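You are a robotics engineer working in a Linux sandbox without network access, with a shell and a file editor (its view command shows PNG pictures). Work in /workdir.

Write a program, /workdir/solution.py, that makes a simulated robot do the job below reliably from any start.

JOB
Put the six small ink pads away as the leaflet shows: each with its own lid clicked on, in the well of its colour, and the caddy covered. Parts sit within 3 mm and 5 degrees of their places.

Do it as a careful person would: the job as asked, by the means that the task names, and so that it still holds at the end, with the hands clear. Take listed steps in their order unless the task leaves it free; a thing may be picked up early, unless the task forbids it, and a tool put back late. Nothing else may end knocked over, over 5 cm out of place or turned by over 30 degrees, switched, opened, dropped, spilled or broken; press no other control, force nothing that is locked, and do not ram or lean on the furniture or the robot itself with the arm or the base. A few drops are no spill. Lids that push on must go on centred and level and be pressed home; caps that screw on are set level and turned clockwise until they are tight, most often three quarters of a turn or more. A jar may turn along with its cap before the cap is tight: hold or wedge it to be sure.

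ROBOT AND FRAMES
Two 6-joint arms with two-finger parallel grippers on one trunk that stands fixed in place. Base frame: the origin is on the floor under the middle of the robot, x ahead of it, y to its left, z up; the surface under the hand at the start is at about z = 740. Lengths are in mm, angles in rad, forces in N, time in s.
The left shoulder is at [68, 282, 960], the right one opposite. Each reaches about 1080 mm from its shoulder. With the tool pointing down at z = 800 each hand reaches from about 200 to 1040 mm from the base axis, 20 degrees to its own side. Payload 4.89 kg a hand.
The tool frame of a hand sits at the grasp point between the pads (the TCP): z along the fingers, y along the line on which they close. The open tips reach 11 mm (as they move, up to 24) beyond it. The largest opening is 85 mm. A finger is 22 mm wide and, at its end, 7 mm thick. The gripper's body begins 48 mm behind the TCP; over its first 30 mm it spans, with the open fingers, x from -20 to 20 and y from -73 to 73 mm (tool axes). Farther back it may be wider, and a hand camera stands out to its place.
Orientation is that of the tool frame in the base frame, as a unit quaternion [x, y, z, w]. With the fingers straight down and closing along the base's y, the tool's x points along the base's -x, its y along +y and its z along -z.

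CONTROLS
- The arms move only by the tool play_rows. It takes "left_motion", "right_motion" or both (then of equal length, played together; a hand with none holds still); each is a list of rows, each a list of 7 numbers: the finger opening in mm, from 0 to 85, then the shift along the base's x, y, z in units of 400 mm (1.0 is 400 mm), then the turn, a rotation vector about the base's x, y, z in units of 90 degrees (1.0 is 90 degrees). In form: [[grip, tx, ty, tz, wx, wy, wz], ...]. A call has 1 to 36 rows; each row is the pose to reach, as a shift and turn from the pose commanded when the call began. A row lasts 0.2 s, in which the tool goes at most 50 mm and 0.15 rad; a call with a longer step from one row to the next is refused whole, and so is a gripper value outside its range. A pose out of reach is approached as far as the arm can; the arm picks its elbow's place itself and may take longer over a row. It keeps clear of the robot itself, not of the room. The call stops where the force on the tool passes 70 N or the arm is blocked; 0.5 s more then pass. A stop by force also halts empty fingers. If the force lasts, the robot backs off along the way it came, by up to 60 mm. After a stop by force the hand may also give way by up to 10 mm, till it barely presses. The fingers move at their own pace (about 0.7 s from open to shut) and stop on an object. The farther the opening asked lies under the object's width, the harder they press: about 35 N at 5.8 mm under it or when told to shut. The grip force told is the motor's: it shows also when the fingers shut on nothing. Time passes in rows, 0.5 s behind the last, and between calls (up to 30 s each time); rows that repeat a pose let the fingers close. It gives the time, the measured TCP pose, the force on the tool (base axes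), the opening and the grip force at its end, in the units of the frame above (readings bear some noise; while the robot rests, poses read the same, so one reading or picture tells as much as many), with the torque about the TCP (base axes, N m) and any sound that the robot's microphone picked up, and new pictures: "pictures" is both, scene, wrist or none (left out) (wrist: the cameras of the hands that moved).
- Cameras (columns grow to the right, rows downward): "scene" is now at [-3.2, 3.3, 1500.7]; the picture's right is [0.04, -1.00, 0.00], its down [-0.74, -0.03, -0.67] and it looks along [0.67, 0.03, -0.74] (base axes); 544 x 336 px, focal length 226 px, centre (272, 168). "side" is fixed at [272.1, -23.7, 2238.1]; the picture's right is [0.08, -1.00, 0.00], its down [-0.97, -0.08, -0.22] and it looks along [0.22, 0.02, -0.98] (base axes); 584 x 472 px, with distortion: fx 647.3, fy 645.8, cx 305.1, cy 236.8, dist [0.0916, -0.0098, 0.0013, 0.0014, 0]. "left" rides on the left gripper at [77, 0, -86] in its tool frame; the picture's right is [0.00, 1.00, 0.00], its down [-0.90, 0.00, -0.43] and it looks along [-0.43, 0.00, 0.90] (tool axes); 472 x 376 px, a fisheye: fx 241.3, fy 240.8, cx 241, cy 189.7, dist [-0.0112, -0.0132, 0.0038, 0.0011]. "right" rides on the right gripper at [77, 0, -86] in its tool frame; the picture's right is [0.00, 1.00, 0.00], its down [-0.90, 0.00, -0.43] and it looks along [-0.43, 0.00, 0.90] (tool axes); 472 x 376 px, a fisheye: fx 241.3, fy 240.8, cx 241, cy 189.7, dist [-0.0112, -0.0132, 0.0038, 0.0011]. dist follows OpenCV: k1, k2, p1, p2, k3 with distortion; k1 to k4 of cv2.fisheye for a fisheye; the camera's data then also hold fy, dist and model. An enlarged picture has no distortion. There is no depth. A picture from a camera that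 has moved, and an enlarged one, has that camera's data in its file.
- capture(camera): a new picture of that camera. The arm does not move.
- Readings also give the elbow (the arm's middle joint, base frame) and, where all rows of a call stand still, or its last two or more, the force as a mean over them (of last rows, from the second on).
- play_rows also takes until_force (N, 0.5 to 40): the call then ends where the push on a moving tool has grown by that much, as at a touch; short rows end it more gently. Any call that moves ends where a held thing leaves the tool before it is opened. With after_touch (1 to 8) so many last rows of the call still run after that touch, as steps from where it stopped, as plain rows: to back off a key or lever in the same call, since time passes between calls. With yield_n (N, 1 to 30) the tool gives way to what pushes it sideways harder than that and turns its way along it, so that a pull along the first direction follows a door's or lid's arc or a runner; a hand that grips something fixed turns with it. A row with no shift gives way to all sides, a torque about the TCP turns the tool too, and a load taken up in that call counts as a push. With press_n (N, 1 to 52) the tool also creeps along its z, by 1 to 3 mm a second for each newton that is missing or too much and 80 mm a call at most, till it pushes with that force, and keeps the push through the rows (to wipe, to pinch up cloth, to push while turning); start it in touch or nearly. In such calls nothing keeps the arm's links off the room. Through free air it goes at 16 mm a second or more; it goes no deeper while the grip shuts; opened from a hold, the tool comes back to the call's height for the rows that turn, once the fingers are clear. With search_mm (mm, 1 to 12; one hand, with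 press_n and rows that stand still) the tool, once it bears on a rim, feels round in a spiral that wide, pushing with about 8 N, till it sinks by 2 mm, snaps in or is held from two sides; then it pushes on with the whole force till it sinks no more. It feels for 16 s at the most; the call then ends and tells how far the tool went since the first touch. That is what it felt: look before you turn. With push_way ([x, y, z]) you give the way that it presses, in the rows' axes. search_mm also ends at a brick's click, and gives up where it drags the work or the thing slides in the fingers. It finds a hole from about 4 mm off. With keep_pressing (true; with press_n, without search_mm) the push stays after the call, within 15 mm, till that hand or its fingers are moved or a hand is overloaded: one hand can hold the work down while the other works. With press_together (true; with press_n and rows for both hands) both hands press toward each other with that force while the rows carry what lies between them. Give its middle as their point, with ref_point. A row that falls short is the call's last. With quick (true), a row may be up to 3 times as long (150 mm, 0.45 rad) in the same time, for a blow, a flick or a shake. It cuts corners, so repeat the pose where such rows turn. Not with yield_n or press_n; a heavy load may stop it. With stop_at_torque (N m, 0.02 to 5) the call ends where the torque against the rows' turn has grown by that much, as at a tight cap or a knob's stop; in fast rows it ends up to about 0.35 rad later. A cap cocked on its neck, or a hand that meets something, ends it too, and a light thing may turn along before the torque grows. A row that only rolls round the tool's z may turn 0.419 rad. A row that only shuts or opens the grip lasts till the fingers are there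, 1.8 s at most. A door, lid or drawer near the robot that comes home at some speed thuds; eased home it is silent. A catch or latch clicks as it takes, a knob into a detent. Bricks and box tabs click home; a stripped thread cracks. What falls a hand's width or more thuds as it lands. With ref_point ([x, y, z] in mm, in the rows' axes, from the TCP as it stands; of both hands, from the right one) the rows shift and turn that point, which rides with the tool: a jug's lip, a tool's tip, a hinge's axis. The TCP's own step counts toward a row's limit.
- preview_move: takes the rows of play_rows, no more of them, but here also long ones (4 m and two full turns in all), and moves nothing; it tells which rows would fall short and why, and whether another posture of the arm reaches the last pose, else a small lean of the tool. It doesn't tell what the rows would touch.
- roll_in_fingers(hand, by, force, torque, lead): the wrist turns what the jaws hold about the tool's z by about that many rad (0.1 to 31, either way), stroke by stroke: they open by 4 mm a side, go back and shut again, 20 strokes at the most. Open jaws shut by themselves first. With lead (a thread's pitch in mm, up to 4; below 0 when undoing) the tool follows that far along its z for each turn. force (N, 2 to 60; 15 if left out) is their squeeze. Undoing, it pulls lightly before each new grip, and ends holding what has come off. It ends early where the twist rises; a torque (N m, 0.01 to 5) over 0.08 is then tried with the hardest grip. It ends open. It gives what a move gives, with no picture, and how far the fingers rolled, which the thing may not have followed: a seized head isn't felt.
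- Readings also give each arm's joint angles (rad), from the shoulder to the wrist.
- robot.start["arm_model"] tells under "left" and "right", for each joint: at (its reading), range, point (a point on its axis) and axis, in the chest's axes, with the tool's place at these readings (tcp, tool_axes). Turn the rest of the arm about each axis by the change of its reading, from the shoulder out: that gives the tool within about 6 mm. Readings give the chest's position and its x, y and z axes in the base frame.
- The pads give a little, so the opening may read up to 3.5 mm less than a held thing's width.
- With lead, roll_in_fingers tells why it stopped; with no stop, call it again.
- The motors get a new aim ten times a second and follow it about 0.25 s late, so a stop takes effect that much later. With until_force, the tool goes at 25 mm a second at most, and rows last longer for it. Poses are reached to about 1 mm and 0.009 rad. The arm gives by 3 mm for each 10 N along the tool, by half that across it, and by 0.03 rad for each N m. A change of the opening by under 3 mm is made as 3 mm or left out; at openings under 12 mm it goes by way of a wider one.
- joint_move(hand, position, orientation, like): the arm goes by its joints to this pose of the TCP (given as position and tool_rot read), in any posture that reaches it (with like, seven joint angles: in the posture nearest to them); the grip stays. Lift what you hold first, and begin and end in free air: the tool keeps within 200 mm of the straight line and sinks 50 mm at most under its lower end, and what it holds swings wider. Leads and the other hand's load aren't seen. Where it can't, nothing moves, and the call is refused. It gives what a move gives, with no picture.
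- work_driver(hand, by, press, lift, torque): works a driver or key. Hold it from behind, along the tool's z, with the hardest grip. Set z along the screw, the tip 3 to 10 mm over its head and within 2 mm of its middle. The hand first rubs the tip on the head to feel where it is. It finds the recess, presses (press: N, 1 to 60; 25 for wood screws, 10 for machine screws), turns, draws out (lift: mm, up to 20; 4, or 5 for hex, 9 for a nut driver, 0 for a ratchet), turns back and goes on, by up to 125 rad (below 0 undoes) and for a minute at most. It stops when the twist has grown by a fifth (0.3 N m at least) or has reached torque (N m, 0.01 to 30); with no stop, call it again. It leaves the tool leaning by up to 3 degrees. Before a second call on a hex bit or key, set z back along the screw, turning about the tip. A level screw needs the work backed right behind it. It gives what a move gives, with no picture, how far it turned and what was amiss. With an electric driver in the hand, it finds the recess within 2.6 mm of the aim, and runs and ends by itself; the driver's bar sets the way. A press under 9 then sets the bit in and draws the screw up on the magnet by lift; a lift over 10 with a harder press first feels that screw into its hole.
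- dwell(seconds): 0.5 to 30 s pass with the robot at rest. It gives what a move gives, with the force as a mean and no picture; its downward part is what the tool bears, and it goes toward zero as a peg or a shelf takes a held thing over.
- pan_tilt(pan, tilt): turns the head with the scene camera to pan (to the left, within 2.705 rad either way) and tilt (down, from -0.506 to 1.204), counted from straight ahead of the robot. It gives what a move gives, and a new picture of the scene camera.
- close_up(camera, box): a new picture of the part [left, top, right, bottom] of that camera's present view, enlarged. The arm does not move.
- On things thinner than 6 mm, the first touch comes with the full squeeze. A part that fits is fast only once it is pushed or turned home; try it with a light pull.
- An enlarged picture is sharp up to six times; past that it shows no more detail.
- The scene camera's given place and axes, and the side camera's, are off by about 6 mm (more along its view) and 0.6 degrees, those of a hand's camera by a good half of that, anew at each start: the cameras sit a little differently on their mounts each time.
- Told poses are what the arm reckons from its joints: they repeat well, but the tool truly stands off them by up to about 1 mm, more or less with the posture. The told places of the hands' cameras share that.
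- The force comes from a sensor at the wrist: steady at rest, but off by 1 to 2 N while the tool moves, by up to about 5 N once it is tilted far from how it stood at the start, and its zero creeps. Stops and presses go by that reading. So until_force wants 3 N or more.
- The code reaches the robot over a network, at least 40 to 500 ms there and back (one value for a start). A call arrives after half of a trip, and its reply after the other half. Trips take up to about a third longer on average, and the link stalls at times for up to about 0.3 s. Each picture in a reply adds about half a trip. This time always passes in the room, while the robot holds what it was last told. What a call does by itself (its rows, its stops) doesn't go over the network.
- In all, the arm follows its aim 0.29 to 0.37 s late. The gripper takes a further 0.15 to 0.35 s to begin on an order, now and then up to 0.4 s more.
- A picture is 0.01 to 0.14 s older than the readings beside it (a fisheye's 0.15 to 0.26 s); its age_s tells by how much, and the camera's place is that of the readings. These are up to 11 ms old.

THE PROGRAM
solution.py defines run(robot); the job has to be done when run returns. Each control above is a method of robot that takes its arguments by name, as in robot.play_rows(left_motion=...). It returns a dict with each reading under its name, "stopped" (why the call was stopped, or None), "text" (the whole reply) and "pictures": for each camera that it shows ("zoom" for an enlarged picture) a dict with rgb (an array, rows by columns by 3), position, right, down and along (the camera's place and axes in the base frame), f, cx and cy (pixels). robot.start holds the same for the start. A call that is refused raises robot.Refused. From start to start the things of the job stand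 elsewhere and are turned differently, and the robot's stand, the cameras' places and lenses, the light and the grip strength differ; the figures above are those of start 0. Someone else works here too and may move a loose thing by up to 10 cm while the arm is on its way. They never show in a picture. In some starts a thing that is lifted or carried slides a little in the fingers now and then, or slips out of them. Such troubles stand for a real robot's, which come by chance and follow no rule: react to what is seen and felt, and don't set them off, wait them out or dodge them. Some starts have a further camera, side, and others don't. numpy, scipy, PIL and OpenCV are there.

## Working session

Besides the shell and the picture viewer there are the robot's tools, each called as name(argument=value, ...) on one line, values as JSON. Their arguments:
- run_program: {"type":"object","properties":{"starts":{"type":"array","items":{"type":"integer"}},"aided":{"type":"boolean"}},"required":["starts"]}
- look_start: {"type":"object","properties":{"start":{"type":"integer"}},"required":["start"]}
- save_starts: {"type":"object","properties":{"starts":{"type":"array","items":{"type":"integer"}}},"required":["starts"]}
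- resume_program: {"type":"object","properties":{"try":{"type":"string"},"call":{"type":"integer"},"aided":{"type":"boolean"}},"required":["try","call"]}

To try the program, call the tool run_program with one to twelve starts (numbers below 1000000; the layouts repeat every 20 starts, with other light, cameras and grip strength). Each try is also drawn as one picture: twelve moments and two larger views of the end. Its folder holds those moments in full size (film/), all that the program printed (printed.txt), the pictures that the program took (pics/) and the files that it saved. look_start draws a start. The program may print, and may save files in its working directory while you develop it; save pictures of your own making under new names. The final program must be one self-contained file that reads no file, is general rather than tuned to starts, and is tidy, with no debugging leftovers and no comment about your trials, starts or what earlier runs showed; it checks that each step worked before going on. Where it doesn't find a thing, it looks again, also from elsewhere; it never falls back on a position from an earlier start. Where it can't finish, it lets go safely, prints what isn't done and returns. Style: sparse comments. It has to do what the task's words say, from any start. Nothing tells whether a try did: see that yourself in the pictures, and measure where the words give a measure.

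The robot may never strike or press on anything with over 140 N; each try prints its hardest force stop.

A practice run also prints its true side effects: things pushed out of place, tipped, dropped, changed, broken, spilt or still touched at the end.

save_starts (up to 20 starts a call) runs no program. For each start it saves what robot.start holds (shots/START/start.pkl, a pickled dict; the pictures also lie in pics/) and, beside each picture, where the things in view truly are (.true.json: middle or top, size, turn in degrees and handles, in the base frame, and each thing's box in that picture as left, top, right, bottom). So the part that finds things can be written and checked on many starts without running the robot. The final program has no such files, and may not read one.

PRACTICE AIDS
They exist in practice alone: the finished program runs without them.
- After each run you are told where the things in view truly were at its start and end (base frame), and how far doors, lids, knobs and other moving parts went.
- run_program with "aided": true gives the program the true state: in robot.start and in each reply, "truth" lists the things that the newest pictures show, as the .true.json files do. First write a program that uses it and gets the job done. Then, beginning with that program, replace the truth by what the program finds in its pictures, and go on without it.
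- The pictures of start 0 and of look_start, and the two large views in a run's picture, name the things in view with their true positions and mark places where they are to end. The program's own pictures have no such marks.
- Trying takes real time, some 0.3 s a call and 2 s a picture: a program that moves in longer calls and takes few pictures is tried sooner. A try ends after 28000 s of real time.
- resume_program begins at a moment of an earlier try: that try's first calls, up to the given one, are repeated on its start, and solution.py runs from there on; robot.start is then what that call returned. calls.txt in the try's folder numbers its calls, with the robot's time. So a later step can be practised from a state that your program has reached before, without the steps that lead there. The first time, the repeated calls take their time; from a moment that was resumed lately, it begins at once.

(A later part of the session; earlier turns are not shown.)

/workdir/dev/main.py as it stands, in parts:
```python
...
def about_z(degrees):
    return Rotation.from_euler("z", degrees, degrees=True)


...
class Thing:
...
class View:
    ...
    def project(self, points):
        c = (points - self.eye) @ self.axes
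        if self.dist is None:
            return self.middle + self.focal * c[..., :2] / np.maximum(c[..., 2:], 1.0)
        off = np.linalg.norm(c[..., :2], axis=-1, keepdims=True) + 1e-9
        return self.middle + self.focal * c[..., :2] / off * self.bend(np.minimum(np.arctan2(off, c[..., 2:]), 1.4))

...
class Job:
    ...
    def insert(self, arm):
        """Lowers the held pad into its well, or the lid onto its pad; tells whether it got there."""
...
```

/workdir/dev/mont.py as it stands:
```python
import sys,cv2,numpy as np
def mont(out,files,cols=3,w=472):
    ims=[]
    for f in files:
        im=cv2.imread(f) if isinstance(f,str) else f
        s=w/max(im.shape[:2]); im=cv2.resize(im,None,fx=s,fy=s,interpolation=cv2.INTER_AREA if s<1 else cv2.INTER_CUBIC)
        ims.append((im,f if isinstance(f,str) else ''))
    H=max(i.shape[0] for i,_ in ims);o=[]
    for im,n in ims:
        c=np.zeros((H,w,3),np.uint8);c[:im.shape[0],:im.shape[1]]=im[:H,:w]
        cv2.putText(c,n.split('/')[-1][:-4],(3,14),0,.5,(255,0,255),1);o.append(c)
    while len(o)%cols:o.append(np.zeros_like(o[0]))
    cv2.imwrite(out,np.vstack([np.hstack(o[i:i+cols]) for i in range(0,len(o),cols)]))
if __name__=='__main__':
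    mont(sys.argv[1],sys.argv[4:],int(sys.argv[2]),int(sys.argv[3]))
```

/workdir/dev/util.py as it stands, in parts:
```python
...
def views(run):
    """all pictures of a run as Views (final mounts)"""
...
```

run_program(starts=[60,61,62,63,64,65,66,67,68,69], aided=true)

```text
start 60: the program ran to its end; ended at 945 s after 589 calls; force stops 0; side effects: none; picture: runs/026_start60/film.png
truly, at the start (base frame, mm): ink caddy middle [820.0, -50.0, 768.0], turned -90.0 degrees; small ink pad middle [805.0, 342.0, 759.0], turned -120.0 degrees; small ink pad middle [797.0, 121.0, 759.0], turned -155.0 degrees; small ink pad middle [874.0, 376.0, 759.0], turned 149.0 degrees; small ink pad middle [867.0, 103.0, 759.0], turned -71.0 degrees; small ink pad middle [778.0, 216.0, 759.0], turned 7.0 degrees; small ink pad middle [538.0, 56.0, 751.0], turned 30.0 degrees; caddy cover middle [818.0, -315.0, 764.0], turned 89.0 degrees; small ink lid middle [651.0, 15.0, 754.0], turned -43.0 degrees; small ink lid middle [466.0, 142.0, 746.0], turned -11.0 degrees; small ink lid middle [567.0, -232.0, 746.0], turned -39.0 degrees; small ink lid middle [646.0, -345.0, 754.0], turned 163.0 degrees; small ink lid middle [701.0, -229.0, 754.0], turned 1.0 degrees; small ink lid middle [581.0, -153.0, 752.0], turned -164.0 degrees; folded teal t-shirt middle [696.0, -632.0, 771.0], turned -89.0 degrees; brown project board middle [760.0, -50.0, 744.0], turned -90.0 degrees
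truly, at the end (base frame, mm): ink caddy middle [816.0, -29.0, 768.0], turned -88.0 degrees; small ink pad middle [847.0, 36.0, 765.0], turned -78.0 degrees; small ink pad middle [848.0, -28.0, 765.0], turned -113.0 degrees; small ink pad middle [850.0, -92.0, 765.0], turned 117.0 degrees; small ink pad middle [781.0, 34.0, 765.0], turned 32.0 degrees; small ink pad middle [782.0, -31.0, 765.0], turned 9.0 degrees; small ink pad middle [785.0, -95.0, 765.0], turned -9.0 degrees; caddy cover middle [818.0, -309.0, 764.0], turned 92.0 degrees; small ink lid middle [847.0, 36.0, 775.0], turned -44.0 degrees; small ink lid middle [848.0, -28.0, 775.0], turned -7.0 degrees; small ink lid middle [850.0, -92.0, 775.0], turned -38.0 degrees; small ink lid middle [781.0, 34.0, 775.0], turned 162.0 degrees; small ink lid middle [782.0, -31.0, 775.0], turned 2.0 degrees; small ink lid middle [785.0, -95.0, 775.0], turned -163.0 degrees; folded teal t-shirt middle [696.0, -632.0, 771.0], turned -89.0 degrees; folded teal t-shirt middle [699.0, -628.0, 750.0], turned -91.0 degrees
Not done: cover

start 61: the program ran to its end; ended at 575 s after 322 calls; force stops 0; side effects: none; picture: runs/026_start61/film.png
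truly, at the start (base frame, mm): ink caddy middle [870.0, 0.0, 768.0], turned -90.0 degrees; small ink pad middle [772.0, 246.0, 759.0], turned -18.0 degrees; small ink pad middle [896.0, 210.0, 759.0], turned 43.0 degrees; small ink pad middle [970.0, 329.0, 759.0], turned -115.0 degrees; small ink pad middle [833.0, 200.0, 759.0], turned -96.0 degrees; small ink pad middle [820.0, 366.0, 759.0], turned 100.0 degrees; small ink pad middle [608.0, 123.0, 751.0], turned 166.0 degrees; caddy cover middle [880.0, -275.0, 764.0], turned -90.0 degrees; small ink lid middle [572.0, -7.0, 746.0], turned 18.0 degrees; small ink lid middle [705.0, 389.0, 754.0], turned 71.0 degrees; small ink lid middle [646.0, -225.0, 754.0], turned -102.0 degrees; small ink lid middle [629.0, -331.0, 751.0], turned 133.0 degrees; small ink lid middle [755.0, -308.0, 754.0], turned 136.0 degrees; small ink lid middle [695.0, -155.0, 754.0], turned 95.0 degrees; brown project board middle [810.0, 0.0, 744.0], turned -90.0 degrees
truly, at the end (base frame, mm): ink caddy middle [870.0, -6.0, 768.0], turned -90.0 degrees; small ink pad middle [902.0, 59.0, 765.0], turned 22.0 degrees; small ink pad middle [902.0, -6.0, 765.0], turned 43.0 degrees; small ink pad middle [902.0, -69.0, 765.0], turned -150.0 degrees; small ink pad middle [837.0, 59.0, 765.0], turned -55.0 degrees; small ink pad middle [837.0, -5.0, 765.0], turned 99.0 degrees; small ink pad middle [836.0, -69.0, 765.0], turned 128.0 degrees; caddy cover middle [870.0, -6.0, 799.0], turned -90.0 degrees; small ink lid middle [902.0, 59.0, 775.0], turned 18.0 degrees; small ink lid middle [902.0, -6.0, 775.0], turned 71.0 degrees; small ink lid middle [902.0, -69.0, 775.0], turned -102.0 degrees; small ink lid middle [837.0, 59.0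, 775.0], turned 174.0 degrees; small ink lid middle [837.0, -5.0, 775.0], turned 133.0 degrees; small ink lid middle [836.0, -69.0, 775.0], turned 98.0 degrees; folded teal t-shirt middle [745.0, -582.0, 771.0], turned -89.0 degrees; folded teal t-shirt middle [748.0, -578.0, 750.0], turned -91.0 degrees
All pads are put away and the caddy is covered.

start 62: the program ran to its end; ended at 454 s after 280 calls; force stops 0; side effects: none; picture: runs/026_start62/film.png
truly, at the start (base frame, mm): ink caddy middle [770.0, 0.0, 768.0], turned -90.0 degrees; small ink pad middle [716.0, 437.0, 757.0], turned -178.0 degrees; small ink pad middle [710.0, 233.0, 759.0], turned 66.0 degrees; small ink pad middle [807.0, 377.0, 759.0], turned -25.0 degrees; small ink pad middle [736.0, 165.0, 759.0], turned -95.0 degrees; small ink pad middle [765.0, 310.0, 759.0], turned 155.0 degrees; small ink pad middle [558.0, 334.0, 759.0], turned 68.0 degrees; caddy cover middle [780.0, -275.0, 764.0], turned -90.0 degrees; small ink lid middle [531.0, -34.0, 752.0], turned 1.0 degrees; small ink lid middle [531.0, -155.0, 751.0], turned 82.0 degrees; small ink lid middle [571.0, -396.0, 754.0], turned 173.0 degrees; small ink lid middle [438.0, -213.0, 746.0], turned -9.0 degrees; small ink lid middle [642.0, -411.0, 754.0], turned 157.0 degrees; small ink lid middle [586.0, -294.0, 754.0], turned 103.0 degrees; brown project board middle [710.0, 0.0, 744.0], turned -90.0 degrees
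truly, at the end (base frame, mm): ink caddy middle [770.0, -5.0, 768.0], turned -90.0 degrees; small ink pad middle [804.0, 59.0, 765.0], turned -53.0 degrees; small ink pad middle [803.0, -6.0, 765.0], turned 65.0 degrees; small ink pad middle [803.0, -70.0, 765.0], turned -60.0 degrees; small ink pad middle [737.0, 59.0, 765.0], turned -25.0 degrees; small ink pad middle [737.0, -5.0, 765.0], turned 154.0 degrees; small ink pad middle [738.0, -69.0, 765.0], turned 62.0 degrees; caddy cover middle [770.0, -6.0, 799.0], turned -90.0 degrees; small ink lid middle [804.0, 59.0, 775.0], turned 1.0 degrees; small ink lid middle [803.0, -6.0, 775.0], turned 82.0 degrees; small ink lid middle [803.0, -70.0, 775.0], turned 173.0 degrees; small ink lid middle [737.0, 59.0, 775.0], turned -8.0 degrees; small ink lid middle [737.0, -5.0, 775.0], turned 156.0 degrees; small ink lid middle [738.0, -69.0, 775.0], turned 103.0 degrees; folded teal t-shirt middle [645.0, -582.0, 771.0], turned -89.0 degrees; folded teal t-shirt middle [648.0, -578.0, 750.0], turned -91.0 degrees
All pads are put away and the caddy is covered.

start 63: the program ran to its end; ended at 501 s after 293 calls; force stops 0; side effects: none; picture: runs/026_start63/film.png
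truly, at the start (base frame, mm): ink caddy middle [822.0, 0.0, 768.0], turned -90.0 degrees; small ink pad middle [835.0, 422.0, 759.0], turned -174.0 degrees; small ink pad middle [727.0, 173.0, 759.0], turned -54.0 degrees; small ink pad middle [930.0, 312.0, 759.0], turned 72.0 degrees; small ink pad middle [806.0, 174.0, 759.0], turned 125.0 degrees; small ink pad middle [783.0, 247.0, 759.0], turned 10.0 degrees; small ink pad middle [599.0, 325.0, 759.0], turned 64.0 degrees; caddy cover middle [832.0, -275.0, 764.0], turned -90.0 degrees; small ink lid middle [589.0, -332.0, 753.0], turned 85.0 degrees; small ink lid middle [621.0, 158.0, 754.0], turned -168.0 degrees; small ink lid middle [581.0, -149.0, 751.0], turned 6.0 degrees; small ink lid middle [554.0, -83.0, 746.0], turned 85.0 degrees; small ink lid middle [671.0, -253.0, 754.0], turned -135.0 degrees; small ink lid middle [531.0, 128.0, 746.0], turned -137.0 degrees; brown project board middle [761.0, -1.0, 744.0], turned -90.0 degrees
truly, at the end (base frame, mm): ink caddy middle [820.0, -7.0, 768.0], turned -90.0 degrees; small ink pad middle [852.0, 57.0, 765.0], turned -132.0 degrees; small ink pad middle [853.0, -7.0, 765.0], turned -54.0 degrees; small ink pad middle [853.0, -72.0, 765.0], turned 71.0 degrees; small ink pad middle [786.0, 57.0, 765.0], turned 170.0 degrees; small ink pad middle [786.0, -7.0, 765.0], turned 10.0 degrees; small ink pad middle [788.0, -72.0, 765.0], turned 23.0 degrees; caddy cover middle [821.0, -8.0, 799.0], turned -90.0 degrees; small ink lid middle [852.0, 57.0, 775.0], turned 85.0 degrees; small ink lid middle [853.0, -7.0, 775.0], turned -168.0 degrees; small ink lid middle [853.0, -72.0, 775.0], turned 6.0 degrees; small ink lid middle [786.0, 57.0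, 775.0], turned 85.0 degrees; small ink lid middle [786.0, -7.0, 775.0], turned -134.0 degrees; small ink lid middle [788.0, -72.0, 775.0], turned -134.0 degrees; folded teal t-shirt middle [695.0, -582.0, 771.0], turned -89.0 degrees; folded teal t-shirt middle [698.0, -578.0, 750.0], turned -91.0 degrees
All pads are put away and the caddy is covered.

start 64: the program ran to its end; ended at 555 s after 340 calls; force stops 0; side effects: none; picture: runs/026_start64/film.png
truly, at the start (base frame, mm): ink caddy middle [820.0, -50.0, 768.0], turned -90.0 degrees; small ink pad middle [881.0, 209.0, 759.0], turned 139.0 degrees; small ink pad middle [809.0, 144.0, 759.0], turned 32.0 degrees; small ink pad middle [810.0, 387.0, 757.0], turned 30.0 degrees; small ink pad middle [738.0, 159.0, 759.0], turned -170.0 degrees; small ink pad middle [747.0, 386.0, 758.0], turned -82.0 degrees; small ink pad middle [616.0, 154.0, 759.0], turned 176.0 degrees; caddy cover middle [793.0, -308.0, 764.0], turned 83.0 degrees; small ink lid middle [545.0, -360.0, 746.0], turned -133.0 degrees; small ink lid middle [583.0, -94.0, 752.0], turned 53.0 degrees; small ink lid middle [632.0, -18.0, 754.0], turned -78.0 degrees; small ink lid middle [647.0, 84.0, 754.0], turned 120.0 degrees; small ink lid middle [650.0, -410.0, 754.0], turned -90.0 degrees; small ink lid middle [597.0, -276.0, 754.0], turned 75.0 degrees; brown project board middle [760.0, -50.0, 744.0], turned -90.0 degrees; folded teal t-shirt middle [695.0, -632.0, 771.0], turned -89.0 degrees
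truly, at the end (base frame, mm): ink caddy middle [820.0, -57.0, 768.0], turned -90.0 degrees; small ink pad middle [852.0, 9.0, 765.0], turned 175.0 degrees; small ink pad middle [852.0, -56.0, 765.0], turned 31.0 degrees; small ink pad middle [853.0, -120.0, 765.0], turned -11.0 degrees; small ink pad middle [786.0, 8.0, 765.0], turned -128.0 degrees; small ink pad middle [787.0, -57.0, 765.0], turned -42.0 degrees; small ink pad middle [787.0, -120.0, 765.0], turned 133.0 degrees; caddy cover middle [820.0, -57.0, 799.0], turned 90.0 degrees; small ink lid middle [852.0, 9.0, 775.0], turned -130.0 degrees; small ink lid middle [852.0, -56.0, 775.0], turned 51.0 degrees; small ink lid middle [853.0, -120.0, 775.0], turned -77.0 degrees; small ink lid middle [786.0, 8.0, 775.0], turned 122.0 degrees; small ink lid middle [787.0, -57.0, 775.0], turned -89.0 degrees; small ink lid middle [787.0, -120.0, 775.0], turned 77.0 degrees; folded teal t-shirt middle [695.0, -632.0, 771.0], turned -89.0 degrees; folded teal t-shirt middle [698.0, -628.0, 750.0], turned -91.0 degrees
All pads are put away and the caddy is covered.

start 65: the program ran to its end; ended at 1967 s after 1003 calls; force stops 0; side effects: none; picture: runs/026_start65/film.png
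truly, at the start (base frame, mm): ink caddy middle [823.0, 97.0, 768.0], turned -90.0 degrees; small ink pad middle [749.0, 373.0, 759.0], turned -7.0 degrees; small ink pad middle [797.0, 274.0, 759.0], turned -97.0 degrees; small ink pad middle [871.0, 533.0, 758.0], turned 131.0 degrees; small ink pad middle [875.0, 276.0, 759.0], turned -90.0 degrees; small ink pad middle [753.0, 489.0, 759.0], turned -19.0 degrees; small ink pad middle [587.0, 444.0, 757.0], turned 85.0 degrees; caddy cover middle [831.0, -178.0, 764.0], turned -90.0 degrees; small ink lid middle [560.0, -242.0, 746.0], turned 118.0 degrees; small ink lid middle [623.0, 291.0, 754.0], turned -114.0 degrees; small ink lid middle [670.0, 98.0, 754.0], turned 74.0 degrees; small ink lid middle [579.0, -96.0, 751.0], turned 56.0 degrees; small ink lid middle [569.0, -18.0, 746.0], turned -92.0 degrees; small ink lid middle [670.0, -148.0, 754.0], turned -106.0 degrees; brown project board middle [763.0, 97.0, 744.0], turned -90.0 degrees
truly, at the end (base frame, mm): ink caddy middle [823.0, 96.0, 768.0], turned -91.0 degrees; small ink pad middle [857.0, 160.0, 765.0], turned 139.0 degrees; small ink pad middle [856.0, 95.0, 765.0], turned -168.0 degrees; small ink pad middle [871.0, 533.0, 757.0], turned 131.0 degrees; small ink pad middle [790.0, 161.0, 765.0], turned -59.0 degrees; small ink pad middle [789.0, 97.0, 765.0], turned -26.0 degrees; small ink pad middle [788.0, 32.0, 765.0], turned 79.0 degrees; caddy cover middle [831.0, -178.0, 764.0], turned -90.0 degrees; small ink lid middle [857.0, 160.0, 775.0], turned 119.0 degrees; small ink lid middle [856.0, 95.0, 775.0], turned -113.0 degrees; small ink lid middle [671.0, 98.0, 754.0], turned 74.0 degrees; small ink lid middle [790.0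, 161.0, 775.0], turned 53.0 degrees; small ink lid middle [789.0, 97.0, 775.0], turned -92.0 degrees; small ink lid middle [788.0, 32.0, 775.0], turned -106.0 degrees; folded teal t-shirt middle [696.0, -482.0, 771.0], turned -89.0 degrees; folded teal t-shirt middle [699.0, -478.0, 750.0], turned -91.0 degrees
red pad: slipped out of the fingers
Not done: yellow pad, yellow lid, cover

start 66: the program ran to its end; ended at 440 s after 310 calls; force stops 0; side effects: none; picture: runs/026_start66/film.png
truly, at the start (base frame, mm): ink caddy middle [689.0, 72.0, 768.0], turned -89.0 degrees; small ink pad middle [666.0, 343.0, 759.0], turned 31.0 degrees; small ink pad middle [639.0, 279.0, 759.0], turned -81.0 degrees; small ink pad middle [686.0, 412.0, 759.0], turned 141.0 degrees; small ink pad middle [711.0, 255.0, 759.0], turned 86.0 degrees; small ink pad middle [822.0, 312.0, 759.0], turned 45.0 degrees; small ink pad middle [574.0, 372.0, 759.0], turned -179.0 degrees; caddy cover middle [730.0, -225.0, 764.0], turned -90.0 degrees; small ink lid middle [608.0, -355.0, 754.0], turned -21.0 degrees; small ink lid middle [529.0, 48.0, 754.0], turned -83.0 degrees; small ink lid middle [365.0, 24.0, 746.0], turned -171.0 degrees; small ink lid middle [548.0, -217.0, 754.0], turned -138.0 degrees; small ink lid middle [414.0, -231.0, 746.0], turned -31.0 degrees; small ink lid middle [503.0, 205.0, 754.0], turned 108.0 degrees; brown project board middle [660.0, 50.0, 744.0], turned -90.0 degrees; ink caddy leaflet middle [926.0, 50.0, 873.0], turned -90.0 degrees
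truly, at the end (base frame, mm): ink caddy middle [689.0, 66.0, 768.0], turned -89.0 degrees; small ink pad middle [721.0, 131.0, 765.0], turned 35.0 degrees; small ink pad middle [721.0, 66.0, 765.0], turned -77.0 degrees; small ink pad middle [722.0, 2.0, 765.0], turned 141.0 degrees; small ink pad middle [655.0, 129.0, 765.0], turned 90.0 degrees; small ink pad middle [656.0, 65.0, 765.0], turned 46.0 degrees; small ink pad middle [657.0, 1.0, 765.0], turned -179.0 degrees; caddy cover middle [690.0, 65.0, 799.0], turned -89.0 degrees; small ink lid middle [721.0, 131.0, 775.0], turned -25.0 degrees; small ink lid middle [721.0, 66.0, 775.0], turned -80.0 degrees; small ink lid middle [722.0, 2.0, 775.0], turned -171.0 degrees; small ink lid middle [655.0, 129.0, 775.0], turned -137.0 degrees; small ink lid middle [656.0, 65.0, 775.0], turned -26.0 degrees; small ink lid middle [657.0, 1.0, 775.0], turned 107.0 degrees; folded teal t-shirt middle [595.0, -532.0, 771.0], turned -89.0 degrees; folded teal t-shirt middle [598.0, -528.0, 750.0], turned -91.0 degrees
All pads are put away and the caddy is covered.

start 67: the program ran to its end; ended at 446 s after 304 calls; force stops 0; side effects: none; picture: runs/026_start67/film.png
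truly, at the start (base frame, mm): ink caddy middle [720.0, 50.0, 768.0], turned -90.0 degrees; small ink pad middle [797.0, 486.0, 758.0], turned 4.0 degrees; small ink pad middle [628.0, 255.0, 759.0], turned 111.0 degrees; small ink pad middle [756.0, 336.0, 759.0], turned 85.0 degrees; small ink pad middle [718.0, 208.0, 759.0], turned 56.0 degrees; small ink pad middle [724.0, 419.0, 759.0], turned -105.0 degrees; small ink pad middle [478.0, 95.0, 756.0], turned 96.0 degrees; caddy cover middle [749.0, -297.0, 764.0], turned -174.0 degrees; small ink lid middle [493.0, -16.0, 754.0], turned -50.0 degrees; small ink lid middle [528.0, 223.0, 754.0], turned -1.0 degrees; small ink lid middle [549.0, -172.0, 754.0], turned -4.0 degrees; small ink lid middle [556.0, 290.0, 754.0], turned 103.0 degrees; small ink lid middle [521.0, -113.0, 754.0], turned 162.0 degrees; small ink lid middle [450.0, -237.0, 746.0], turned 22.0 degrees; brown project board middle [660.0, 50.0, 744.0], turned -90.0 degrees; ink caddy leaflet middle [926.0, 50.0, 873.0], turned -90.0 degrees
truly, at the end (base frame, mm): ink caddy middle [634.0, 62.0, 768.0], turned -92.0 degrees; small ink pad middle [669.0, 124.0, 765.0], turned 132.0 degrees; small ink pad middle [666.0, 61.0, 765.0], turned 120.0 degrees; small ink pad middle [664.0, -4.0, 765.0], turned 80.0 degrees; small ink pad middle [604.0, 127.0, 765.0], turned 16.0 degrees; small ink pad middle [600.0, 63.0, 765.0], turned -104.0 degrees; small ink pad middle [598.0, -1.0, 765.0], turned 93.0 degrees; caddy cover middle [634.0, 61.0, 799.0], turned -92.0 degrees; small ink lid middle [669.0, 124.0, 775.0], turned -50.0 degrees; small ink lid middle [666.0, 61.0, 775.0], turned -1.0 degrees; small ink lid middle [664.0, -4.0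, 775.0], turned -1.0 degrees; small ink lid middle [604.0, 127.0, 775.0], turned 103.0 degrees; small ink lid middle [600.0, 63.0, 775.0], turned -179.0 degrees; small ink lid middle [598.0, -1.0, 775.0], turned 60.0 degrees; folded teal t-shirt middle [595.0, -532.0, 771.0], turned -89.0 degrees; folded teal t-shirt middle [598.0, -528.0, 750.0], turned -91.0 degrees
All pads are put away and the caddy is covered.

start 68: the program ran to its end; ended at 519 s after 325 calls; force stops 0; side effects: none; picture: runs/026_start68/film.png
truly, at the start (base frame, mm): ink caddy middle [815.0, -39.0, 768.0], turned -91.0 degrees; small ink pad middle [938.0, 337.0, 757.0], turned 61.0 degrees; small ink pad middle [762.0, 118.0, 759.0], turned -119.0 degrees; small ink pad middle [763.0, 398.0, 758.0], turned 93.0 degrees; small ink pad middle [842.0, 125.0, 759.0], turned 163.0 degrees; small ink pad middle [836.0, 390.0, 759.0], turned 178.0 degrees; small ink pad middle [676.0, 203.0, 759.0], turned -73.0 degrees; caddy cover middle [822.0, -314.0, 764.0], turned -91.0 degrees; small ink lid middle [607.0, -265.0, 754.0], turned -89.0 degrees; small ink lid middle [584.0, -171.0, 754.0], turned -75.0 degrees; small ink lid middle [675.0, -438.0, 754.0], turned 110.0 degrees; small ink lid middle [635.0, 98.0, 754.0], turned -163.0 degrees; small ink lid middle [606.0, -400.0, 754.0], turned -114.0 degrees; small ink lid middle [509.0, 48.0, 746.0], turned -160.0 degrees; brown project board middle [755.0, -38.0, 744.0], turned -91.0 degrees; folded teal t-shirt middle [696.0, -632.0, 771.0], turned -89.0 degrees
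truly, at the end (base frame, mm): ink caddy middle [814.0, -44.0, 768.0], turned -90.0 degrees; small ink pad middle [847.0, 20.0, 765.0], turned 60.0 degrees; small ink pad middle [846.0, -45.0, 765.0], turned -68.0 degrees; small ink pad middle [847.0, -108.0, 765.0], turned -38.0 degrees; small ink pad middle [782.0, 21.0, 765.0], turned 163.0 degrees; small ink pad middle [781.0, -45.0, 765.0], turned 178.0 degrees; small ink pad middle [780.0, -109.0, 765.0], turned -119.0 degrees; caddy cover middle [815.0, -45.0, 799.0], turned -90.0 degrees; small ink lid middle [847.0, 20.0, 775.0], turned -89.0 degrees; small ink lid middle [846.0, -45.0, 775.0], turned -95.0 degrees; small ink lid middle [847.0, -108.0, 775.0], turned 104.0 degrees; small ink lid middle [782.0, 21.0, 775.0], turned -163.0 degrees; small ink lid middle [781.0, -45.0, 775.0], turned -113.0 degrees; small ink lid middle [780.0, -109.0, 775.0], turned -153.0 degrees; folded teal t-shirt middle [696.0, -632.0, 771.0], turned -89.0 degrees; folded teal t-shirt middle [699.0, -628.0, 750.0], turned -91.0 degrees
purple lid: slipped out of the fingers
All pads are put away and the caddy is covered.

start 69: the program ran to its end; ended at 389 s after 276 calls; force stops 0; side effects: none; picture: runs/026_start69/film.png
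truly, at the start (base frame, mm): ink caddy middle [770.0, 0.0, 768.0], turned -90.0 degrees; small ink pad middle [746.0, 357.0, 759.0], turned -23.0 degrees; small ink pad middle [755.0, 164.0, 759.0], turned 129.0 degrees; small ink pad middle [820.0, 415.0, 759.0], turned 114.0 degrees; small ink pad middle [841.0, 226.0, 759.0], turned 97.0 degrees; small ink pad middle [695.0, 261.0, 759.0], turned 52.0 degrees; small ink pad middle [646.0, 415.0, 759.0], turned -55.0 degrees; caddy cover middle [780.0, -275.0, 764.0], turned -90.0 degrees; small ink lid middle [621.0, -167.0, 754.0], turned -131.0 degrees; small ink lid middle [548.0, -120.0, 754.0], turned 100.0 degrees; small ink lid middle [529.0, -341.0, 751.0], turned 144.0 degrees; small ink lid middle [478.0, 29.0, 746.0], turned 15.0 degrees; small ink lid middle [633.0, -356.0, 754.0], turned 134.0 degrees; small ink lid middle [627.0, 68.0, 754.0], turned 38.0 degrees; brown project board middle [710.0, 0.0, 744.0], turned -90.0 degrees; ink caddy leaflet middle [976.0, 0.0, 873.0], turned -90.0 degrees
truly, at the end (base frame, mm): ink caddy middle [770.0, -6.0, 768.0], turned -90.0 degrees; small ink pad middle [802.0, 59.0, 765.0], turned 13.0 degrees; small ink pad middle [802.0, -5.0, 765.0], turned 160.0 degrees; small ink pad middle [803.0, -70.0, 765.0], turned 110.0 degrees; small ink pad middle [736.0, 59.0, 765.0], turned 97.0 degrees; small ink pad middle [736.0, -5.0, 765.0], turned 62.0 degrees; small ink pad middle [737.0, -69.0, 765.0], turned -60.0 degrees; caddy cover middle [770.0, -6.0, 799.0], turned -90.0 degrees; small ink lid middle [802.0, 59.0, 775.0], turned -130.0 degrees; small ink lid middle [802.0, -5.0, 775.0], turned 100.0 degrees; small ink lid middle [803.0, -70.0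, 775.0], turned 146.0 degrees; small ink lid middle [736.0, 59.0, 775.0], turned 15.0 degrees; small ink lid middle [736.0, -5.0, 775.0], turned 134.0 degrees; small ink lid middle [737.0, -69.0, 775.0], turned 39.0 degrees; folded teal t-shirt middle [645.0, -582.0, 771.0], turned -89.0 degrees; folded teal t-shirt middle [648.0, -578.0, 750.0], turned -91.0 degrees
All pads are put away and the caddy is covered.
```

```bash
cd /workdir; grep -n "^ cover" runs/026_start60/debug.txt | head -20; awk '/^ cover/{c++} c>=1&&c<=3' runs/026_start60/debug.txt | cut -c1-170 | head -70
```

```text
130: cover
149: cover
167: cover
186: cover
193: cover
212: cover
221: cover
240: cover
249: cover
268: cover
275: cover
294: cover
 cover
   [75]   caddy [819.9 -50.7 753. ] 0.1 -> [819.4 -50.9 753.1] 0.14 share 0.96
   [76]   check purple [ 0.9 -0.  -0.5] 1.00
   check blue [ 0.6 -0.  -0.4] 1.00
   check green [ 1.5  1.4 -1.1] 1.00
   check yellow [ 0.8 -0.  -0.9] 1.00
   check orange [ 0.8  1.2 -0.6] 1.00
   check red [ 1.8  1.4 -0.7] 1.00
   [77]   saw cover at [ 818.2 -315.3  746.6] tilt 0.2 yaw -0.96 share 1.00 likeness 1.00
   shut 25.5
   [78]   in hand [-0.16  0.2   0.01] rot [-0.4 -0.  -0.1] share 1.00
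   fixed [-0.16  0.01  0.01] rot [-0.3  0.  -0.1] share 1.00
   dipped True -0.2 force [-0.3 -0.3 -0.7]
   drawn force [2.8 1.1 0.4]
   drawn force [0.4 4.6 0.3]
   flat force [-0.2  3.6 -0.3]
   touch [-0.37 -6.    0.2 ] True force [-0.7  0.8  0.9]
   [79]   saw cover at [816.4 -57.9 782.3] tilt 1.3 yaw 0.82 share 0.81 likeness 0.97
   cover off [-2.6 -1.   0.5] tilt 1.3
 cover
   [80]   saw cover at [814.5 -44.1 784. ] tilt 10.7 yaw 0.49 share 0.74 likeness 0.00
   [81]   [82]   [83]   [84]   [85]   cover likeness 1.00
   [86]   saw cover at [813.  -51.3 782.7] tilt 5.3 yaw -0.09 share 0.89 likeness 0.99
   [87]   saw cover at [814.5 -40.7 780.8] tilt 13.9 yaw 0.43 share 0.73 likeness 0.00
   [88]   [89]   [90]   cover likeness 1.00
   [91]   saw cover at [815.9 -51.4 782.1] tilt 5.1 yaw 0.49 share 0.75 likeness 1.00
   [92]   saw cover at [814.8 -40.9 781.1] tilt 13.6 yaw 0.50 share 0.73 likeness 0.00
   [93]   [94]   cover likeness 1.00
   [95]   saw cover at [815.4 -44.1 783.9] tilt 10.9 yaw 0.54 share 0.72 likeness 0.00
   [96]   [97]   cover likeness 1.00
   [98]   saw cover at [815.2 -42.  784.9] tilt 12.7 yaw 0.51 share 0.73 likeness 0.00
   [99]   [100]   cover likeness 1.00
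   [101]   saw cover at [815.4 -44.6 783.8] tilt 10.4 yaw 0.61 share 0.72 likeness 0.00
   [102]   [103]   [104]   cover likeness 1.00
   [105]   saw cover at [816. -52. 782.] tilt 4.7 yaw 0.41 share 0.71 likeness 1.00
   shut 25.5
   set down cover at [ 818.9 -331.7  746.6] quarters 0 yaw -0.3030054443947563 touch -0.4
 cover
   [106]   caddy [819.1 -52.5 753. ] 0.7 -> [818.4 -52.4 753.2] 0.71 share 0.97
   [107]   check purple [ 0.9 -0.6 -0.5] 1.00
   check blue [ 0.7 -0.5 -0.4] 1.00
   check green [ 1.7  1.1 -1. ] 1.00
   check yellow [ 0.9 -0.4 -0.9] 1.00
   check orange [ 0.8  0.8 -0.6] 1.00
   check red [ 1.9  1.2 -0.7] 1.00
   [108]   saw cover at [ 822.6 -333.7  746.4] tilt 0.3 yaw 0.53 share 1.00 likeness 1.00
   shut 25.5
   [109]   in hand [-0.42  0.61  0.09] rot [-0.7 -0.2 -0.2] share 1.00
   fixed [-0.42  0.05  0.1 ] rot [-0.4 -0.1 -0.1] share 1.00
   dipped True 0.2 force [ 0.1 -0.6 -0.7]
   drawn force [ 3.  -1.   0.9]
   drawn force [-0.8 -5.3  0.9]
   flat force [-0.9 -5.1  1.6]
   touch [-0.04  6.08  0.2 ] True force [ 0.7 -3.7 -0.4]
   [110]   saw cover at [815.3 -47.4 782.5] tilt 1.4 yaw 0.79 share 0.78 likeness 0.95
   cover off [-3.1 -1.   0.7] tilt 1.4
```

```bash
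cd /workdir && head -8 runs/026_start65/debug.txt | cut -c1-200; awk '/^yellow pad/{c++} c>=1&&c<=3' runs/026_start65/debug.txt | cut -c1-170 | head -70
```

```text
   [0]   caddy [820.9  98.2 754. ] -0.7 -> [820.4  98.3 755.1] -0.56 share 0.93
   [1]   [2]   [3]   [4]   [5]left mount [-2.44, -0.14, 2.47, -4.48, 1.33, -0.23] caddy [823.4  96.6 754. ] -0.5 share 0.90
   [6]   [7]   [8]   [9]   [10]right mount [-1.25, 1.24, -6.23, 1.2, 3.37, 1.2] caddy [823.3  97.2 754. ] -0.4 share 0.90
final left mount [-2.43, -0.13, 2.48, -4.45, 1.31, -0.25]
final right mount [-1.26, 1.25, -6.23, 1.23, 3.42, 1.21]
   [11]   [12]   sighted red lid [ 558.7 -242.7  738.2] tilt 0 from 320
   [13]   sighted blue lid [568.5 -16.5 738.7] tilt 0 from 287
   [14]   sighted yellow lid [670.5 100.5 745.7] tilt 0 from 330
yellow pad
   [53]   [54]   sighted red pad [853.9 157.8 738.8] tilt 4 from 229
   [55]   sighted orange pad [852.7  96.4 739.5] tilt 4 from 221
   [56]   sighted yellow pad [852.7  34.9 738.6] tilt 4 from 228
   [57]   scan 0.62
   [58]   [59]   [60]   fallen yellow pad [951.1  43.4 768.9] axis [0.38 0.83 0.41] match 0.40
   [61]   [62]   sighted red pad [854.8 156.6 737.1] tilt 4 from 244
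   sighted orange pad [853.7  93.4 737.7] tilt 4 from 244
   [63]   sighted orange pad [853.7  93.5 737.5] tilt 4 from 224
   sighted yellow pad [852.3  30.9 738.5] tilt 4 from 224
   [64]   [65]   scan 0.59
   [66]   [67]   [68]   fallen yellow pad [945.6 137.5 758.1] axis [-0.92  0.   -0.4 ] match 0.48
   [69]   [70]   sighted red pad [853.6 162.5 736.4] tilt 4 from 229
   sighted orange pad [852.5 100.7 737.2] tilt 6 from 229
   [71]   sighted red pad [853.5 162.6 736.7] tilt 4 from 255
   sighted orange pad [852.8 100.6 737.1] tilt 6 from 255
   [72]   [73]   scan 0.59
   [74]   [75]   [76]   fallen yellow pad [939.8 243.2 779.9] axis [ 0.94 -0.03  0.35] match 0.47
   [77]   [78]   sighted green pad [791.5 161.7 752.8] tilt 0 from 334
   scan 0.61
   [79]   [80]   [81]   fallen yellow pad [761.  160.4 783.5] axis [-0.99  0.03 -0.16] match 0.48
   shut 30.4
yellow pad
   [82]   [83]   sighted red pad [852.7 160.6 738.1] tilt 4 from 242
   [84]   sighted orange pad [852.3  98.7 738.1] tilt 5 from 250
   [85]   scan 0.63
   [86]   [87]   [88]   fallen yellow pad [949.8 245.4 749.5] axis [-0.95  0.01 -0.3 ] match 0.51
   [89]   [90]   sighted red pad [853.2 158.1 736.7] tilt 5 from 266
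   sighted orange pad [852.2  95.5 737. ] tilt 4 from 266
   [91]   sighted red pad [853.2 158.1 736.6] tilt 5 from 250
   sighted orange pad [852.2  95.4 737.1] tilt 4 from 250
   sighted yellow pad [851.6  33.4 737.2] tilt 3 from 250
   [92]   sighted purple pad [789.6  33.1 753.9] tilt 1 from 247
   sighted orange pad [852.5  95.5 736.7] tilt 3 from 247
   sighted yellow pad [852.   33.2 736.7] tilt 3 from 247
   [93]   scan 0.59
   [94]   [95]   [96]   fallen yellow pad [944.6 273.4 770. ] axis [-0.95 -0.02 -0.33] match 0.50
   [97]   [98]   [99]   scan 0.60
   [100]   [101]   [102]   fallen yellow pad [762.5 130.2 772.6] axis [-0.99 -0.   -0.17] match 0.51
   snag at [ 0.5  0.3 20.7]
yellow pad
   [103]   [104]   sighted red pad [852.6 159.6 738.3] tilt 4 from 244
   [105]   sighted orange pad [852.   97.8 738.4] tilt 4 from 244
   [106]   sighted yellow pad [852.7  35.7 737.8] tilt 3 from 259
   [107]   scan 0.61
   [108]   [109]   [110]   fallen yellow pad [942.4 183.5 767.2] axis [-0.93 -0.02 -0.38] match 0.51
   [111]   [112]   sighted red pad [852.8 157.4 737. ] tilt 5 from 256
   sighted orange pad [852.3  95.  736.8] tilt 4 from 256
   [113]   sighted orange pad [852.1  94.8 736.9] tilt 4 from 246
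   sighted yellow pad [851.9  32.4 736.7] tilt 3 from 246
   [114]   [115]   [116]   scan 0.58
   [117]   [118]   sighted red pad [853.8 162.7 735.4] tilt 5 from 268
   [119]   scan 0.58
   [120]   [121]   sighted red pad [853.7 158.  739.3] tilt 4 from 229
   [122]   sighted orange pad [852.5  96.7 739.9] tilt 4 from 221
   [123]   sighted yellow pad [852.4  35.2 738.9] tilt 5 from 229
   [124]   [125]   scan 0.59
   [126]   [127]   [128]   fallen yellow pad [965.3  33.3 778.4] axis [0.34 0.93 0.15] match 0.40
   [129]   [130]   sighted red pad [854.3 155.8 737.4] tilt 5 from 243
   sighted orange pad [853.4  93.3 737.5] tilt 4 from 243
   [131]   sighted orange pad [853.3  93.3 737.6] tilt 4 from 224
   sighted yellow pad [852.1  30.9 738.3] tilt 4 from 224
   [132]   scan 0.60
   [133]   [134]   [135]   fallen yellow pad [941.8 141.4 765.6] axis [-0.9   0.01 -0.43] match 0.50
   [136]   [137]   sighted red pad [853.7 162.9 736.5] tilt 4 from 229
   sighted orange pad [852.5 101.2 737.3] tilt 6 from 229
   [138]   sighted red pad [853.4 163.1 737. ] tilt 4 from 255
   sighted orange pad [853.1 100.7 737. ] tilt 5 from 255
   [139]   [140]   scan 0.59
   [141]   [142]   [143]   fallen yellow pad [810.9 192.8 773.6] axis [0.02 1.   0.09] match 0.40
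```

```bash
cd /workdir && sed -n 9,45p runs/026_start65/debug.txt | cut -c1-130; grep -h "cover off\|touch.*force" runs/026_start60/debug.txt | head -14; cat > /tmp/v5.py <<'E'
import sys,time; sys.path.insert(0,'/workdir/dev')
from util import *
V=views('runs/026_start65')
ims=[]
for n in range(11,45):
    v=V[n]
    if v.dist is not None and V.log[n]['arm']=='left':
        im=v.rgb[:,:,::-1].copy();u=v.project(np.array([871,533,769.]));cv2.circle(im,(int(u[0]),int(u[1])),25,(255,0,255),1);ims.append(im);print(n,V.log[n]['pos'],u,np.linalg.norm(v.eye-[871,533,769.]))
ims=ims[:4]
V=views('runs/026_start60')
for n,c in ((79,Thing('cover','',np.array([816.4,-57.9,782.3]),about_z(.8))),(80,None)):
    v=V[n];ims.append(v.rgb[:,:,::-1].copy())
mont('/tmp/a.png',ims,3,560)
E
python3 /tmp/v5.py
```

```text
   [15]   sighted green lid [579.3 -95.6 743.4] tilt 14 from 280
   [16]   sighted purple lid [ 669.6 -147.9  746. ] tilt 0 from 288
   [17]   sighted orange lid [622.6 300.1 742.8] tilt 0 from 461
   sighted yellow lid [671.5 103.5 740.9] tilt 1 from 461
   [18]   cover likeness 1.00
   [19]   [20]   [21]   [22]   [23]   [24]   [25]   [26]   sighted red pad [748.9 373.8 748. ] tilt 0 from 424
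   [27]   sighted orange pad [797.  274.3 748.1] tilt 0 from 379
   [28]   sighted orange pad [797.2 274.4 747.8] tilt 0 from 422
   [29]   sighted red lid [ 558.4 -246.4  735.7] tilt 0 from 432
   sighted green lid [579.1 -98.5 741. ] tilt 14 from 432
   [30]   [31]   [32]   sighted purple pad [591.  445.6 746.6] tilt 20 from 320
   [33]   sighted blue pad [754.6 489.8 747.4] tilt 0 from 435
   [34]   [35]   sighted green pad [874.7 276.6 747.4] tilt 0 from 352
   [36]map cover [ 831. -179.  746.] 0
map blue lid [569. -16. 739.] 0
map green lid [579. -99. 741.] 14
map orange lid [623. 300. 743.] 0
map purple lid [ 670. -148.  746.] 0
map red lid [ 558. -246.  736.] 0
map yellow lid [672. 104. 741.] 1
map blue pad [755. 490. 747.] 0
map green pad [875. 277. 747.] 0
map orange pad [797. 274. 748.] 0
map purple pad [591. 446. 747.] 20
map red pad [749. 374. 748.] 0
purple pad
   [37]   saw purple pad at [590.3 444.  746.1] tilt 19.5 hue 269
   shut 39.6
   [38]   in hand [ 0.6   0.34 -0.43] tilt 0.4 -> [-0.23  0.23  0.05]
   target off [-0.06 -0.43  0.37]
   touch [-0.26 -0.24 -0.09] for [0. 0.] yaw -5 left True
   [39]   saw purple pad at [789.9  33.3 753.8] tilt 0.2 hue 268
blue pad
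   [40]   saw blue pad at [753.3 489.3 747.7] tilt 0.2 hue 222
   shut 40.0
   [41]   in hand [ 0.31 -0.01 -0.1 ] tilt 0.6 -> [-0.13 -0.02  0.14]
   target off [-0.04 -0.1   0.33]
   touch [-0.37 -6.    0.2 ] True force [-0.7  0.8  0.9]
   cover off [-2.6 -1.   0.5] tilt 1.3
   touch [-0.04  6.08  0.2 ] True force [ 0.7 -3.7 -0.4]
   cover off [-3.1 -1.   0.7] tilt 1.4
   touch [-0.19 -5.81  0.1 ] True force [0.2 2.5 1.3]
   cover off [-2.9 -1.   0.7] tilt 1.5
   touch [-0.04  6.12  0.11] True force [ 0.1 -4.4  0.8]
   cover off [-3.3 -0.9  0.5] tilt 1.2
   touch [-0.16 -5.52 -0.21] True force [-0.1  0.2  0.8]
   cover off [-2.8 -0.6  0.5] tilt 1.5
   touch [-0.46  6.4  -0.  ] True force [-0.8 -1.8  0.8]
   cover off [-2.7 -0.1  0.6] tilt 1.4
25 [709.4  79.9 959.6] [453.64 218.13] 581.9945408237068
30 [519.8  80.1 960.1] [421.49 296.01] 681.9799638787728
31 [519.7 379.8 959.8] [316.05 316.83] 531.1888895576118
34 [750.4 360.  959.8] [357.31 206.92] 378.01321033967383
44 [909.3 276.4 888.8] [455.44 145.13] 331.2287356978657
```

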